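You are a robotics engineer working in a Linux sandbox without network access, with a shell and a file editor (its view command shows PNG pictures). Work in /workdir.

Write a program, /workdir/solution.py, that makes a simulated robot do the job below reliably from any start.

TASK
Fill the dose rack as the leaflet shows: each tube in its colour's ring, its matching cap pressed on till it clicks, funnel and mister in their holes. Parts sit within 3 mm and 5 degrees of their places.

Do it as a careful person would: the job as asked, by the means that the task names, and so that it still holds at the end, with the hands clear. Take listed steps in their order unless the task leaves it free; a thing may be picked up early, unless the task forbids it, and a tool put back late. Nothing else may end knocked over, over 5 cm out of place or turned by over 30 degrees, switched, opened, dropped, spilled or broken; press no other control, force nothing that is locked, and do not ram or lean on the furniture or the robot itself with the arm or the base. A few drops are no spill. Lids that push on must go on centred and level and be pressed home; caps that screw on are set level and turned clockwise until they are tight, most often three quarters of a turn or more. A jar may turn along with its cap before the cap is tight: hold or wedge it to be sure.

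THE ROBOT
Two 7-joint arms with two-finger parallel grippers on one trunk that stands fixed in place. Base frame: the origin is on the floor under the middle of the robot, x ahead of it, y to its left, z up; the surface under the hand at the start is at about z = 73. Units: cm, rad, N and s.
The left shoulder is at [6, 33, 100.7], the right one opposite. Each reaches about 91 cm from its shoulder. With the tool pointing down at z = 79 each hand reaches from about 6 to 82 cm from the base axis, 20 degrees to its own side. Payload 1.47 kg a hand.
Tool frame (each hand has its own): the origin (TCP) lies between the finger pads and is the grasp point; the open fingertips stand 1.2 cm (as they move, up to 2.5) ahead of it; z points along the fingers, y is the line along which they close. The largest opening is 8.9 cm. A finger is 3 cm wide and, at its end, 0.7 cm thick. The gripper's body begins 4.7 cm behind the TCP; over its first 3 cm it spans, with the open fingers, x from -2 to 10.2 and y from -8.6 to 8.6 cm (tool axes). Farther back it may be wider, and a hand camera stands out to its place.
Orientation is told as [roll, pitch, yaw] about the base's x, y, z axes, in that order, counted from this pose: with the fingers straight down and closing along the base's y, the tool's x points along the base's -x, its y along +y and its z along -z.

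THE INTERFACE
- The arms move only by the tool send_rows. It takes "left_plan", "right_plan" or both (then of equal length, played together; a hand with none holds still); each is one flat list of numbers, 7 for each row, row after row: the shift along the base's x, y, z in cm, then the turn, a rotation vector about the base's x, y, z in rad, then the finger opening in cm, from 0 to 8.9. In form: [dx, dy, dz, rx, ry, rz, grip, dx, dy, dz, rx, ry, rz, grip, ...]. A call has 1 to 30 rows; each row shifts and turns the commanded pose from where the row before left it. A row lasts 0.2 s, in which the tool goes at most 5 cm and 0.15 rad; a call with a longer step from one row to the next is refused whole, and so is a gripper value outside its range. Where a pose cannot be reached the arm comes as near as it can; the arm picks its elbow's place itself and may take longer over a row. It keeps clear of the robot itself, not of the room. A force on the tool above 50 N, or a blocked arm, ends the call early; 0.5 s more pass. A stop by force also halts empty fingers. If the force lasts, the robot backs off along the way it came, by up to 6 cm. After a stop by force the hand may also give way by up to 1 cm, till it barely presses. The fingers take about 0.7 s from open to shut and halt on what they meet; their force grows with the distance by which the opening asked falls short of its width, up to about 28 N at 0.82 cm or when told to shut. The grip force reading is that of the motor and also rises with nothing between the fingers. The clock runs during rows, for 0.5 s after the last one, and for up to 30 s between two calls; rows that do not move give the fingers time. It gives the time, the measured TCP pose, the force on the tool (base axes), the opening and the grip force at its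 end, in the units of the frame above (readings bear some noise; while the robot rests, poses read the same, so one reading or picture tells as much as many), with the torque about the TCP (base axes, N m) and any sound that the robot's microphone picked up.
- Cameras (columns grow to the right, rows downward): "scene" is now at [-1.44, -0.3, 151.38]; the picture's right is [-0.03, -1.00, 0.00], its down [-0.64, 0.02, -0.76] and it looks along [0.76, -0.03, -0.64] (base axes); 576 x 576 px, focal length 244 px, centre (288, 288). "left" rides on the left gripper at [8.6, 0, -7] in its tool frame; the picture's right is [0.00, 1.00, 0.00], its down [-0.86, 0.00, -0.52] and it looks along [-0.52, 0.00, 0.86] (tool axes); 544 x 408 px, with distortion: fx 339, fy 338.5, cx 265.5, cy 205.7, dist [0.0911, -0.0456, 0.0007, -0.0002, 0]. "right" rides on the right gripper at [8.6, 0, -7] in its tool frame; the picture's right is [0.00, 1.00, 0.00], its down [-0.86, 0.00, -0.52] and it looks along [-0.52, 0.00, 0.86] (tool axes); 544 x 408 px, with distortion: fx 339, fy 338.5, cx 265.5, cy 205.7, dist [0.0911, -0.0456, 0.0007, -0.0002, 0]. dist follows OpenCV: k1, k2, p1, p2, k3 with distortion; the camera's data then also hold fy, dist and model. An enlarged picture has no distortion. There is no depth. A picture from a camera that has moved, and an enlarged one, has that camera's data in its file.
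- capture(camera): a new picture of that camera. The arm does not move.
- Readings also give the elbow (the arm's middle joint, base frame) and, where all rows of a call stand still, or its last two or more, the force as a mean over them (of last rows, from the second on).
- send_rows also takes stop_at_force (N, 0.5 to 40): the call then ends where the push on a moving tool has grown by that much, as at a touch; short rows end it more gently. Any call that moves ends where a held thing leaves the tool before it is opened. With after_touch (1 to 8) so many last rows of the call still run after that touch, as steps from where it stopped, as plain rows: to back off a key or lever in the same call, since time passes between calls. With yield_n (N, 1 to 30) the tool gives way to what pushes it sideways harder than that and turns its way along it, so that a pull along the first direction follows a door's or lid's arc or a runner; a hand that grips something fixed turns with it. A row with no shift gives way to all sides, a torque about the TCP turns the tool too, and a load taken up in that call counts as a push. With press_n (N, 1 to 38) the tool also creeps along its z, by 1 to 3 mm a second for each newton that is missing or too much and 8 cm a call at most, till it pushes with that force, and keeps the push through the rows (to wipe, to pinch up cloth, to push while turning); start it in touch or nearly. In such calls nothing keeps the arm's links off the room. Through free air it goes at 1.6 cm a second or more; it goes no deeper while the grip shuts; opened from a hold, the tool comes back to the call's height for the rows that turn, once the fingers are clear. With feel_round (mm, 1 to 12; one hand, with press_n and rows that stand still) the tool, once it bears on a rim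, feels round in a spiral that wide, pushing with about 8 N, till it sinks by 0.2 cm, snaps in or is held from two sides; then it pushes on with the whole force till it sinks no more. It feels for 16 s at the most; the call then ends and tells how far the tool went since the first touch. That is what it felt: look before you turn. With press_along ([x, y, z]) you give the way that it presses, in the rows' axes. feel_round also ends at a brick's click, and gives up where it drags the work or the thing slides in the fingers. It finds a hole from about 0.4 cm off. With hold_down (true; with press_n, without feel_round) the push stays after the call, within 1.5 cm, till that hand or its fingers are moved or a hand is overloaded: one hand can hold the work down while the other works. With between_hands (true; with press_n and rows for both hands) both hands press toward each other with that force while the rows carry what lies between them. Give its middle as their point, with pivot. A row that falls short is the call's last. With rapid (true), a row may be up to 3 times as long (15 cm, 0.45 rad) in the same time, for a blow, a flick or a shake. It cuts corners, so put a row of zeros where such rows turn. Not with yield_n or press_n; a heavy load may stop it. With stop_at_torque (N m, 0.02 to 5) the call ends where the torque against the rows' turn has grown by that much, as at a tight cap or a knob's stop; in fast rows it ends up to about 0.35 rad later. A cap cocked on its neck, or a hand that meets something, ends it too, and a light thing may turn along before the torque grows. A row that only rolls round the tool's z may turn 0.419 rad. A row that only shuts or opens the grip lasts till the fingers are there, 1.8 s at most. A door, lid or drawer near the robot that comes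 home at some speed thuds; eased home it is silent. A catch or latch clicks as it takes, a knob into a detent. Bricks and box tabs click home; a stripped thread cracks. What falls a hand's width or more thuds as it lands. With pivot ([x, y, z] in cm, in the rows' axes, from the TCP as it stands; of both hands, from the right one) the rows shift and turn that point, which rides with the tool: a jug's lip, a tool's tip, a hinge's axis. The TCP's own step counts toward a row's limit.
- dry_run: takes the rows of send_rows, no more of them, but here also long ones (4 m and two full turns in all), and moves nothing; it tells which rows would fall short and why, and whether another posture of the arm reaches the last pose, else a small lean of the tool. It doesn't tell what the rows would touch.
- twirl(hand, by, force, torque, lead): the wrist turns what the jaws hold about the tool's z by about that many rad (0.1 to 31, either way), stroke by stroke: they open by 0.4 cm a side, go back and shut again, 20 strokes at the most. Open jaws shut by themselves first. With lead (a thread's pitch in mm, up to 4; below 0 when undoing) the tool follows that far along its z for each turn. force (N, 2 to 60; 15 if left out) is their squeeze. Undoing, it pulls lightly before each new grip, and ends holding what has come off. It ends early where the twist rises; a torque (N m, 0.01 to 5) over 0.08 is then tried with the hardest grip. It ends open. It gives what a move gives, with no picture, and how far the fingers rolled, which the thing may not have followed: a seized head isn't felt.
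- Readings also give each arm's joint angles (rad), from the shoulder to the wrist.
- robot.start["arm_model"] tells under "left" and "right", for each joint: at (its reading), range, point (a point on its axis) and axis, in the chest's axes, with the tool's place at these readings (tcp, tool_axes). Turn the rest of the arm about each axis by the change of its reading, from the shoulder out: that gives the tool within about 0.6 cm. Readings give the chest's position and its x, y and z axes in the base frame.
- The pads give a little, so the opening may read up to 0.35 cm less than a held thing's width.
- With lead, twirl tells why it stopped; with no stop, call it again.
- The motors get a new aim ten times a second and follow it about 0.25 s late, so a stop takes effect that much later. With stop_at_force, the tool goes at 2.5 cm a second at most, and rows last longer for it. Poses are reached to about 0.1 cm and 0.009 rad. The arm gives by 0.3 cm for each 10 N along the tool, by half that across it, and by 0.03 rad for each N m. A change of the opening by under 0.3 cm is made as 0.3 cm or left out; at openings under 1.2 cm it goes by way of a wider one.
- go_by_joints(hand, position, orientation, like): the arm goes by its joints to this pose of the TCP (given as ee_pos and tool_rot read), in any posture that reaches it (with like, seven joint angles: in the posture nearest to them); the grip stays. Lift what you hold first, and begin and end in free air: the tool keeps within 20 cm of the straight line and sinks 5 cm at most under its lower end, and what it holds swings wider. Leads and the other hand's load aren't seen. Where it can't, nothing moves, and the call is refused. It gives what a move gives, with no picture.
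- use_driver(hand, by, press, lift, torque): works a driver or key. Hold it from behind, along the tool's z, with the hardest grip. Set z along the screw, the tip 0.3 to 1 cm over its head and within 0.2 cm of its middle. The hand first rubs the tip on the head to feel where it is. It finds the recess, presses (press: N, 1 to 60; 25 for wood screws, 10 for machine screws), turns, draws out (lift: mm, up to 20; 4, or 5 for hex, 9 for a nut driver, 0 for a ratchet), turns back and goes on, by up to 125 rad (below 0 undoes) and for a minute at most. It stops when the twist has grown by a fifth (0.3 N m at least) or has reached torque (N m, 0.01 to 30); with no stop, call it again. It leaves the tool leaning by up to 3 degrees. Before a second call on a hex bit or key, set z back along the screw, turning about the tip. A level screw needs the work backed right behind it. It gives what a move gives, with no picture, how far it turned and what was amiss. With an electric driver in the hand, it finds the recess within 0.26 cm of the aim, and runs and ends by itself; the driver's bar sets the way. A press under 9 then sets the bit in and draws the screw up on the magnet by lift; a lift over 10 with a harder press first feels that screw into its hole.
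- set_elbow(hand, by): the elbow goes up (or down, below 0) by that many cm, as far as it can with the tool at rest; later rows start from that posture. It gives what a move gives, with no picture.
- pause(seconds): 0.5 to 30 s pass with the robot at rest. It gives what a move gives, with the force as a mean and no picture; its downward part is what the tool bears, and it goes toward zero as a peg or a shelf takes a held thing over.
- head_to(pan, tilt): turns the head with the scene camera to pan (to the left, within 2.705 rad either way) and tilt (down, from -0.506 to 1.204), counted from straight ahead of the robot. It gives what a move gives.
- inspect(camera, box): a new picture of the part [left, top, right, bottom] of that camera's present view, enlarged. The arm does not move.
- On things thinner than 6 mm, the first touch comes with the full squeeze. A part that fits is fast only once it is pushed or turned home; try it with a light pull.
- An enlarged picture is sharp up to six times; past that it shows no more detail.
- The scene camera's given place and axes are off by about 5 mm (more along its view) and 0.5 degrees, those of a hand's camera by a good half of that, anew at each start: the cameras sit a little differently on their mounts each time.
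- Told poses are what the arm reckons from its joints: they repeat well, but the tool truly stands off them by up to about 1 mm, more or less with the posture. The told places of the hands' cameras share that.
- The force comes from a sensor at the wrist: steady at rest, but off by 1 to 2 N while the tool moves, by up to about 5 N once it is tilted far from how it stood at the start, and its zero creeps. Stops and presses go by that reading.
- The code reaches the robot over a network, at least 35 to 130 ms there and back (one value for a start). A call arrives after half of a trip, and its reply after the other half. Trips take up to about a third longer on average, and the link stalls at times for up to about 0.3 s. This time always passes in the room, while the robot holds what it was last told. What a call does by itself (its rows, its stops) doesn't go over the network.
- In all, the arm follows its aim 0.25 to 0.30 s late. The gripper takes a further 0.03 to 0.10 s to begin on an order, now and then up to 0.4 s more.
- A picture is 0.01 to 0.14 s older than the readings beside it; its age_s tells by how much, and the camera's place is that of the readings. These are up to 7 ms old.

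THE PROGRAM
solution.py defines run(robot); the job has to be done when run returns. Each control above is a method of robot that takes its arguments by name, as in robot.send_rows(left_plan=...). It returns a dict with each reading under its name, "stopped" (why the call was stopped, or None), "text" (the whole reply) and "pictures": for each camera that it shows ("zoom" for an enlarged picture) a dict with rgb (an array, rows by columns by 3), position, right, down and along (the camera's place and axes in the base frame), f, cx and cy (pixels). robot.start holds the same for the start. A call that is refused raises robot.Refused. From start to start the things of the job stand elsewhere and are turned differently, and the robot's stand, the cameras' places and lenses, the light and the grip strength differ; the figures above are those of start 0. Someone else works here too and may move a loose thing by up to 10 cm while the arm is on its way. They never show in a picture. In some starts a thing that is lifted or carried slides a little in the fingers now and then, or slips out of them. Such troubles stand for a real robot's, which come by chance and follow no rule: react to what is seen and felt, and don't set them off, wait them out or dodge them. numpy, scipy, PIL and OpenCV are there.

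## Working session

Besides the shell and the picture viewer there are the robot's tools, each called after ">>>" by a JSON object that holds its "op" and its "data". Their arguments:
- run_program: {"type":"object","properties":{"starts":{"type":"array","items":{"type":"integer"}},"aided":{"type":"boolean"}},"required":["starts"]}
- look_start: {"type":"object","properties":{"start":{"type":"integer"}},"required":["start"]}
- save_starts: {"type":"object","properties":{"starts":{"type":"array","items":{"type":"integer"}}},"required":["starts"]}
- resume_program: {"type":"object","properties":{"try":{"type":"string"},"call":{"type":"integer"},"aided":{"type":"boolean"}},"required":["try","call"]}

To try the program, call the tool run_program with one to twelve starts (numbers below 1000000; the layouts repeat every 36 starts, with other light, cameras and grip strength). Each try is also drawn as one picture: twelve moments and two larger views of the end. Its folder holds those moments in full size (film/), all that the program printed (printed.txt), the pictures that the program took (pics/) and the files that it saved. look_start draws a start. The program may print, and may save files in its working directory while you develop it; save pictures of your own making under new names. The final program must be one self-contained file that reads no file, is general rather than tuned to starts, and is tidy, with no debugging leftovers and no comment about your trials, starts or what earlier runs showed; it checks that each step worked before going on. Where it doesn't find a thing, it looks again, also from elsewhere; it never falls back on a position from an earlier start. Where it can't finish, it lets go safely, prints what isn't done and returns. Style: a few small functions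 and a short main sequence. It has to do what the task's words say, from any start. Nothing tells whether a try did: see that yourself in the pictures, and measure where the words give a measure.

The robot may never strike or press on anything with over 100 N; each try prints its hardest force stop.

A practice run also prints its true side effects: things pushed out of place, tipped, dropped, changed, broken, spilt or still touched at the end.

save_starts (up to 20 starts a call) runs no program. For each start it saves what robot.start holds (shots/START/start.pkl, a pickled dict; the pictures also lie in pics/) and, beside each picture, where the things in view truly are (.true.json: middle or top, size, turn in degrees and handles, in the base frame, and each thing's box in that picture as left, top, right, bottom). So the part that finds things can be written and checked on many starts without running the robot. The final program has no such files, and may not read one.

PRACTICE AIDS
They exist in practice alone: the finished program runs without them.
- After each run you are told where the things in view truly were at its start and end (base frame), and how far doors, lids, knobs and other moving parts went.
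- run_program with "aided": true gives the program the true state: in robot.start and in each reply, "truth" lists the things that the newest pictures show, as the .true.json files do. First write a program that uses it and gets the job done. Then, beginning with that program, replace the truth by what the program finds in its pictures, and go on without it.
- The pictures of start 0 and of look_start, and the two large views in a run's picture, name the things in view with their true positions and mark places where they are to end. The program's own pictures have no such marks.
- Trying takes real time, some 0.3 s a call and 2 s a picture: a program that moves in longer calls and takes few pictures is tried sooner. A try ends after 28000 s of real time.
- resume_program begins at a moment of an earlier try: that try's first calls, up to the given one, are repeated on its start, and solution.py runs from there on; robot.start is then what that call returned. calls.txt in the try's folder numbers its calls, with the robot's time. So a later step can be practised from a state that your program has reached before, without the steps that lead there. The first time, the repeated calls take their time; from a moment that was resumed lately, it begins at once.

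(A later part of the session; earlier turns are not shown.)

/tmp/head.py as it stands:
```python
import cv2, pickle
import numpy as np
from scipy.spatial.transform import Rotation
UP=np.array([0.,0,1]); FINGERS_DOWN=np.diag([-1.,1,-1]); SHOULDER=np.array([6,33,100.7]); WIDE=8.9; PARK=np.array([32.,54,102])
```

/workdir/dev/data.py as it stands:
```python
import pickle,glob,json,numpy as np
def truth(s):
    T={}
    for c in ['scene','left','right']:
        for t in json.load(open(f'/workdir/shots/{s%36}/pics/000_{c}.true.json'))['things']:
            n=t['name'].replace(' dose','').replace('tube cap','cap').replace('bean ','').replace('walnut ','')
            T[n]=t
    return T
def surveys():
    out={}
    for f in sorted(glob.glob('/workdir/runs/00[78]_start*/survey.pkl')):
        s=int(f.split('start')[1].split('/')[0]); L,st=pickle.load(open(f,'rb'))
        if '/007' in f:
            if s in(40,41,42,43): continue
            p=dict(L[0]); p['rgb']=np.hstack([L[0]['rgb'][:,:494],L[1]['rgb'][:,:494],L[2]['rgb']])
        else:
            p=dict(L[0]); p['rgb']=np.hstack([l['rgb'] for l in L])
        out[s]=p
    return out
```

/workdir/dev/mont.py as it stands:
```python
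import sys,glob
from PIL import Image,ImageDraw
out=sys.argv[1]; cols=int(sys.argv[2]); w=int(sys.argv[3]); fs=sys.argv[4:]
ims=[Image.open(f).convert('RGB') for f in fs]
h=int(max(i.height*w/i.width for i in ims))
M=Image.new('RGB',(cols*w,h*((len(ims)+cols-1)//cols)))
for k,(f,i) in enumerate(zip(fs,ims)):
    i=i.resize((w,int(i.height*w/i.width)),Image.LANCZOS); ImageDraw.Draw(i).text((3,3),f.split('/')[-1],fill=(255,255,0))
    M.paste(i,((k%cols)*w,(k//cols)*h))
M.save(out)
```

View /workdir/mine/m.png

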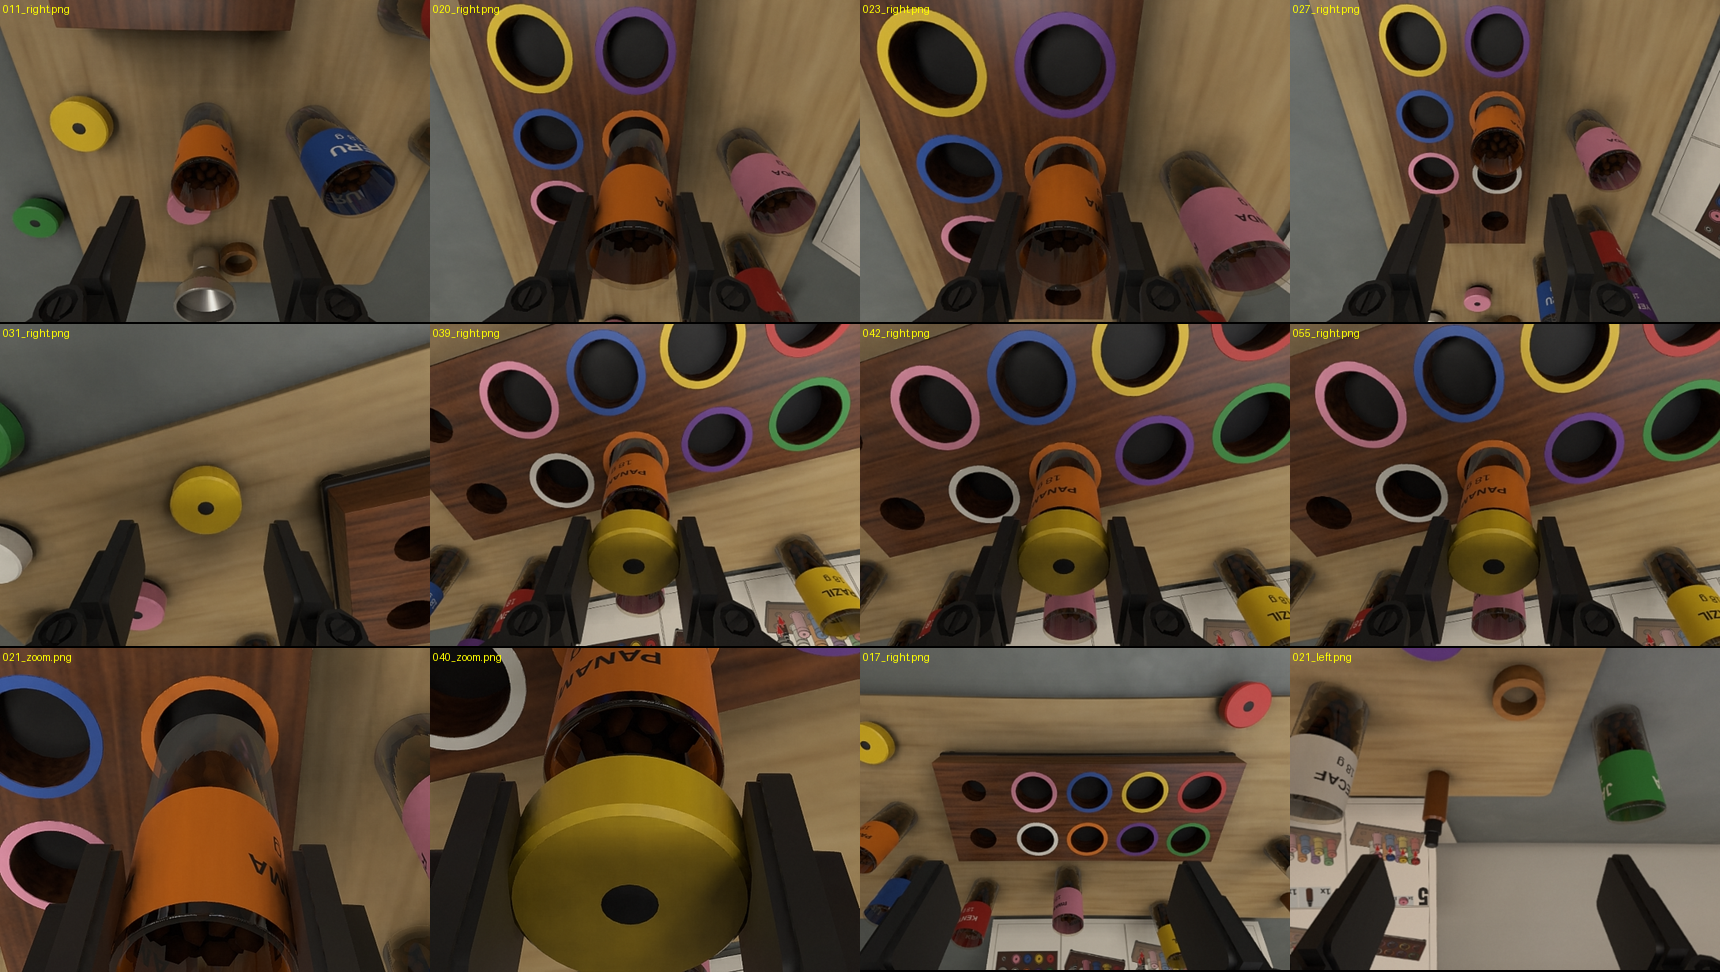

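```bash
cd /workdir; cp /tmp/head.py dev/head.py; cat > /tmp/a.py <<'E'
import sys; sys.path.insert(0,'dev')
from data import *
import cv2
S=surveys()
def proj(p,X):
    d=np.array(X)-p['position']; z=d@p['along']
    return np.stack([p['cx']+p['f']*(d@p['right'])/z,p['cy']+p['f']*(d@p['down'])/z],-1)
from collections import defaultdict
D=defaultdict(list)
for s,p in S.items():
    T=truth(s); im=p['rgb'].astype(float)
    xs,ys=np.meshgrid(np.arange(32,42,1.),np.arange(-35,35,1.))
    uv=proj(p,np.stack([xs.ravel(),ys.ravel(),73+0*xs.ravel()],1)).astype(int)
    uv=uv[(uv[:,1]<im.shape[0])]
    g=np.median(im[uv[:,1],uv[:,0]],0)
    ga=np.median(im.reshape(-1,3),0)
    xs,ys=np.meshgrid(np.arange(50,75,1.),np.arange(-35,25,1.))
    uv=proj(p,np.stack([xs.ravel(),ys.ravel(),73+0*xs.ravel()],1)).astype(int)
    m=np.median(im[uv[:,1],uv[:,0]],0)
    print(s,g,ga,m,(m/g).round(2),(m/ga).round(2))
    for n,t in T.items():
        c=np.array(t['centre'])
        if 'cap' in n: X=c+[0,0,1]; r=12
        elif 'tube' in n and t['tilt']<5: X=c+[-1.8,0,1.8]; r=8
        elif n=='mister' and t['tilt']<5: X=c+[-1,0,-1.4]; r=4
        else: continue
        u,v=proj(p,X).astype(int)
        D[n].append(np.median(im[v-r:v+r,u-r:u+r].reshape(-1,3),0)/g)
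for n in sorted(D):
    a=np.array(D[n]); ch=a/a.sum(1,keepdims=True); print(n,len(a),np.median(a,0).round(2),'chroma',np.median(ch,0).round(3),'mad',(1.48*np.median(abs(ch-np.median(ch,0)),0)).round(3),'sum',np.percentile(a.sum(1),[10,90]).round(2))
E
python /tmp/a.py; python - <<'E'
import json
print(open('/workdir/runs/006_start0/pics/020_right.json').read()); print(open('/workdir/runs/006_start0/pics/021_zoom.json').read())
import pickle
st=pickle.load(open('/workdir/shots/0/start.pkl','rb')); print(st.keys()); print({k:v for k,v in st['pictures']['left'].items() if k!='rgb'}); print(st['arm_model'])
E
cat runs/006_start0/solution.py | tail -50; grep -n -i heard runs/006_start0/printed.txt | head
```

```text
36 [92. 94. 92.] [89. 86. 74.] [102.5  82.   56. ] [1.11 0.87 0.61] [1.15 0.95 0.76]
37 [111. 111. 101.] [105. 101.  82.] [139. 112.  72.] [1.25 1.01 0.71] [1.32 1.11 0.88]
38 [99. 93. 80.] [97. 87. 67.] [132.  98.  60.] [1.33 1.05 0.75] [1.36 1.13 0.9 ]
39 [100. 101. 103.] [100.  95.  85.] [113.  89.  63.] [1.13 0.88 0.61] [1.13 0.94 0.74]
44 [115. 119. 115.] [114. 112.  96.] [136. 111.  77.] [1.18 0.93 0.67] [1.19 0.99 0.8 ]
45 [128. 135. 134.] [128. 128. 109.] [145. 121.  86.] [1.13 0.9  0.64] [1.13 0.95 0.79]
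46 [103. 103. 100.] [107. 103.  90.] [138. 109.  75.] [1.34 1.06 0.75] [1.29 1.06 0.83]
47 [103. 102.  93.] [101.  95.  75.] [116.  92.  60.] [1.13 0.9  0.65] [1.15 0.97 0.8 ]
41 [123. 123. 117.] [123. 119. 102.] [150. 122.  83.] [1.22 0.99 0.71] [1.22 1.03 0.81]
43 [106. 110. 108.] [109. 108.  97.] [135. 111.  78.] [1.27 1.01 0.72] [1.24 1.03 0.8 ]
48 [125. 127. 128.] [124. 119. 104.] [139. 110.  81.] [1.11 0.87 0.63] [1.12 0.92 0.78]
49 [123. 120. 108.] [121. 114.  96.] [135. 106.  72.] [1.1  0.88 0.67] [1.12 0.93 0.75]
52 [112. 114. 104.] [106. 102.  82.] [120.5  97.   62. ] [1.08 0.85 0.6 ] [1.14 0.95 0.76]
53 [123. 124. 120.] [121. 115. 100.] [145. 116.  80.] [1.18 0.94 0.67] [1.2  1.01 0.8 ]
54 [97. 90. 80.] [101.  89.  71.] [119.  87.  53.] [1.23 0.97 0.66] [1.18 0.98 0.75]
55 [112. 110. 103.] [119. 109.  90.] [142. 110.  72.] [1.27 1.   0.7 ] [1.19 1.01 0.8 ]
56 [116. 121. 120.] [114. 114. 101.] [137.  113.5  79. ] [1.18 0.94 0.66] [1.2  1.   0.78]
57 [120. 122. 116.] [121. 116.  98.] [153. 126.  85.] [1.27 1.03 0.73] [1.26 1.09 0.87]
63 [77. 81. 77.] [80. 80. 70.] [96. 79. 52.] [1.25 0.98 0.68] [1.2  0.99 0.74]
64 [126.  123.5 119. ] [126. 117. 103.] [123.  100.5  72. ] [0.98 0.81 0.61] [0.98 0.86 0.7 ]
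blue cap 20 [0.6  0.83 1.49] chroma [0.201 0.287 0.51 ] mad [0.028 0.007 0.04 ] sum [2.56 3.23]
blue tube 16 [0.3  0.48 0.89] chroma [0.178 0.284 0.539] mad [0.016 0.004 0.017] sum [1.36 1.93]
green cap 20 [0.47 1.04 0.48] chroma [0.238 0.521 0.24 ] mad [0.003 0.006 0.003] sum [1.94 2.12]
green tube 16 [0.37 0.79 0.35] chroma [0.25  0.526 0.23 ] mad [0.023 0.018 0.012] sum [1.17 2.03]
mister 16 [0.67 0.36 0.15] chroma [0.565 0.31  0.129] mad [0.055 0.01  0.057] sum [1.03 2.58]
orange tube 19 [1.34 0.65 0.15] chroma [0.623 0.307 0.071] mad [0.014 0.005 0.012] sum [1.38 2.52]
pink cap 20 [1.77 1.09 1.29] chroma [0.428 0.26  0.311] mad [0.004 0.001 0.005] sum [3.13 4.41]
pink tube 20 [1.39 0.81 0.94] chroma [0.445 0.258 0.298] mad [0.005 0.002 0.005] sum [0.94 3.57]
purple cap 3 [1.   0.63 1.3 ] chroma [0.338 0.218 0.444] mad [0.003 0.004 0.001] sum [2.39 2.99]
purple tube 17 [0.63 0.33 0.76] chroma [0.364 0.187 0.447] mad [0.006 0.01  0.018] sum [1.23 2.03]
red cap 20 [1.6  0.55 0.52] chroma [0.599 0.203 0.195] mad [0.034 0.012 0.018] sum [2.49 3.12]
red tube 19 [1.11 0.28 0.21] chroma [0.687 0.175 0.138] mad [0.023 0.008 0.008] sum [1.36 1.79]
white tube 14 [1.39 1.29 1.22] chroma [0.357 0.332 0.311] mad [0.009 0.002 0.01 ] sum [1.58 4.45]
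yellow cap 20 [1.79 1.44 0.28] chroma [0.51  0.409 0.081] mad [0.005 0.004 0.008] sum [3.21 3.69]
yellow tube 20 [1.34 1.03 0.16] chroma [0.528 0.407 0.066] mad [0.01  0.004 0.014] sum [0.91 2.86]
{"position": [64.5, 1.36, 94.56], "right": [1.0, 0.0014, 0.0013], "down": [0.0005, -0.8565, 0.5162], "along": [0.0018, -0.5162, -0.8565], "f": 339.0, "cx": 265.5, "cy": 205.7, "fy": 338.5, "dist": [0.0911, -0.0456, 0.0007, -0.0002, 0], "model": "radial", "age_s": 0.031}
{"position": [64.5, 1.37, 94.55], "right": [1.0, 0.0015, 0.0012], "down": [0.0007, -0.8565, 0.5162], "along": [0.0018, -0.5162, -0.8565], "f": 694.7, "cx": 275.8, "cy": 171.0, "age_s": 0.041}
dict_keys(['stopped', 'text', 'time', 'left_ee_pos', 'left_tool_rot', 'left_ft_force', 'left_torque', 'left_opening', 'left_grasp_force', 'left_joint angles', 'left_elbow', 'right_ee_pos', 'right_tool_rot', 'right_ft_force', 'right_torque', 'right_opening', 'right_grasp_force', 'right_joint angles', 'right_elbow', 'chest position', 'chest axes', 'head pan, tilt', 'pictures', 'arm_model'])
{'position': array([ 26.98,  16.31, 116.28]), 'right': array([0.e+00, 1.e+00, 7.e-04]), 'down': array([ 8.553e-01, -4.000e-04,  5.182e-01]), 'along': array([ 5.182e-01,  6.000e-04, -8.553e-01]), 'f': 339.0, 'cx': 265.5, 'cy': 205.7, 'fy': 338.5, 'dist': array([ 0.0911, -0.0456,  0.0007, -0.0002,  0.    ]), 'model': 'radial', 'age_s': 0.039}
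{'left': {'at': [1.07181, -0.51958, -0.41103, 2.11848, -0.20054, 1.50744, -2.41868], 'range': [[-3.05433, 3.05433], [-2.02458, 2.05949], [-3.05433, 3.05433], [-0.05236, 3.15905], [-3.05433, 3.05433], [-1.65806, 3.10669], [-3.05433, 3.05433]], 'point': [[6.0, 33.0, 0.0], [6.0, 33.0, 0.0], [-0.96, 45.78, 25.43], [2.88, 43.11, 27.82], [29.89, 21.33, 33.23], [29.89, 21.33, 33.23], [35.59, 16.31, 23.53]], 'axis': [[0.0, 0.0, -1.0], [0.8781, 0.4785, 0.0], [0.2376, -0.436, -0.868], [0.639, 0.7432, -0.1984], [-0.7483, 0.6603, 0.0633], [0.6617, 0.7498, 0.0004], [-0.0002, -0.0003, 1.0]], 'slides': [False, False, False, False, False, False, False], 'tcp': [35.59, 16.31, 8.55], 'tool_axes': [[-1.0, 0.0001, -0.0002], [0.0001, 1.0, 0.0003], [0.0002, 0.0003, -1.0]]}, 'right': {'at': [1.43536, -0.50335, -0.83654, 2.05966, -0.36792, 1.44409, -2.42601], 'range': [[-3.05433, 3.05433], [-2.02458, 2.05949], [-3.05433, 3.05433], [-0.05236, 3.15905], [-3.05433, 3.05433], [-1.65806, 3.10669], [-3.05433, 3.05433]], 'point': [[6.0, -33.0, 0.0], [6.0, -33.0, 0.0], [4.09, -47.0, 25.67], [8.37, -44.48, 27.36], [36.57, -23.75, 30.22], [36.57, -23.75, 30.22], [42.32, -18.77, 20.52]], 'axis': [[0.0, 0.0, 1.0], [-0.9908, 0.135, 0.0], [-0.0651, -0.4779, 0.876], [-0.5761, 0.7348, 0.358], [0.7499, 0.6494, -0.126], [-0.6545, 0.7561, 0.0014], [-0.0006, 0.0013, -1.0]], 'slides': [False, False, False, False, False, False, False], 'tcp': [42.31, -18.75, 5.54], 'tool_axes': [[-1.0, 0.002, 0.0006], [0.002, 1.0, 0.0013], [-0.0006, 0.0013, -1.0]]}}
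def look_pose(P,dist,R):
    al=R@[-.5182,0,.8553]
    return np.array(P)-dist*al-R@[8.6,0,-7]
def extra(r):
    print('   ',r['stopped'],[l for l in r['text'].split('\n') if not l.startswith(('left','right','chest','head','time'))])
def tr(r,n):
    print('   TRUE',[(t['centre'],t['tilt'],t['foot_top_z']) for t in r['truth'] if t['name']==n])
def run(robot):
    b=Bot(robot); h='right'
    R=rpy(0,0,-1.57)
    b.move(h,[63.2,-29.4,92],R,g=5.5); b.show(h)
    for i in range(3):
        b.upd(robot.send_rows(right_plan=[0,0,0,0,0,0,5.5])); b.show(h,'zero')
    for i in range(4):
        b.upd(robot.send_rows(right_plan=[.03,0,0,0,0,0,5.5])); b.show(h,'+.03')
    b.move(h,[63.2,-29.4,87],R); robot.capture(camera=h)
    b.move(h,[63.2,-29.4,82.4],R); b.show(h)
    extra(b.grip(h,0)); b.show(h,'grip')
    b.move(h,[63.2,-29.4,93],R); b.show(h)
    H=np.array([64.5,-7.2])
    b.move(h,[*H,93],R)
    b.move(h,[*H,87.5],R); b.move(h,[*H,87.5],R); b.show(h)
    r=robot.capture(camera=h); tr(r,'orange dose tube')
    b.zoom_at(h,[*H,82],6)
    extra(b.move(h,[*H,82],v=.4,stop_at_force=4)); b.show(h,'in')
    r=robot.capture(camera=h); tr(r,'orange dose tube')
    extra(b.grip(h,4.6))
    b.move(h,[*H,92],R)
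    r=robot.capture(camera=h); tr(r,'orange dose tube')
    C=np.array([54.2,-29.0])
    R=rpy(0,0,-.3)
    b.move(h,[*C,92],R,g=5.5)
    b.move(h,[*C,81],R); robot.capture(camera=h)
    b.move(h,[*C,76.9],R); b.show(h)
    extra(b.grip(h,0)); b.show(h,'grip')
    b.move(h,[*C,92],R); 
    b.move(h,[*H,92],R); 
    b.move(h,[*H,88],R); b.move(h,[*H,88],R); b.show(h)
    r=robot.capture(camera=h); tr(r,'yellow tube cap')
    b.zoom_at(h,[*H,85],4)
    extra(b.move(h,[*H,84],v=.3,stop_at_force=3)); b.show(h,'touch')
    r=robot.capture(camera=h); tr(r,'yellow tube cap'); tr(r,'orange dose tube')
    for i in range(10):
        r=b.upd(robot.send_rows(right_plan=[0,0,-.15,0,0,0,0])); extra(r); b.show(h,'step'); tr(r,'yellow tube cap')
        if b.st['right_ft_force'][2]>34: break
    r=robot.capture(camera=h); tr(r,'yellow tube cap'); tr(r,'orange dose tube')
    b.upd(robot.send_rows(right_plan=[0,0,.8,0,0,0,0])); b.show(h)
    extra(b.grip(h,4.8))
    b.move(h,[*H,92],R)
    r=robot.capture(camera=h); tr(r,'yellow tube cap'); tr(r,'orange dose tube')
49:    None ['heard: snap']
```

```bash
cd /workdir; python dev/mont.py mine/m.png 3 570 runs/004_start0/pics/0{04,05,06,09,10,11,14,18,22}_zoom.png
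```

```text
(no output)
```

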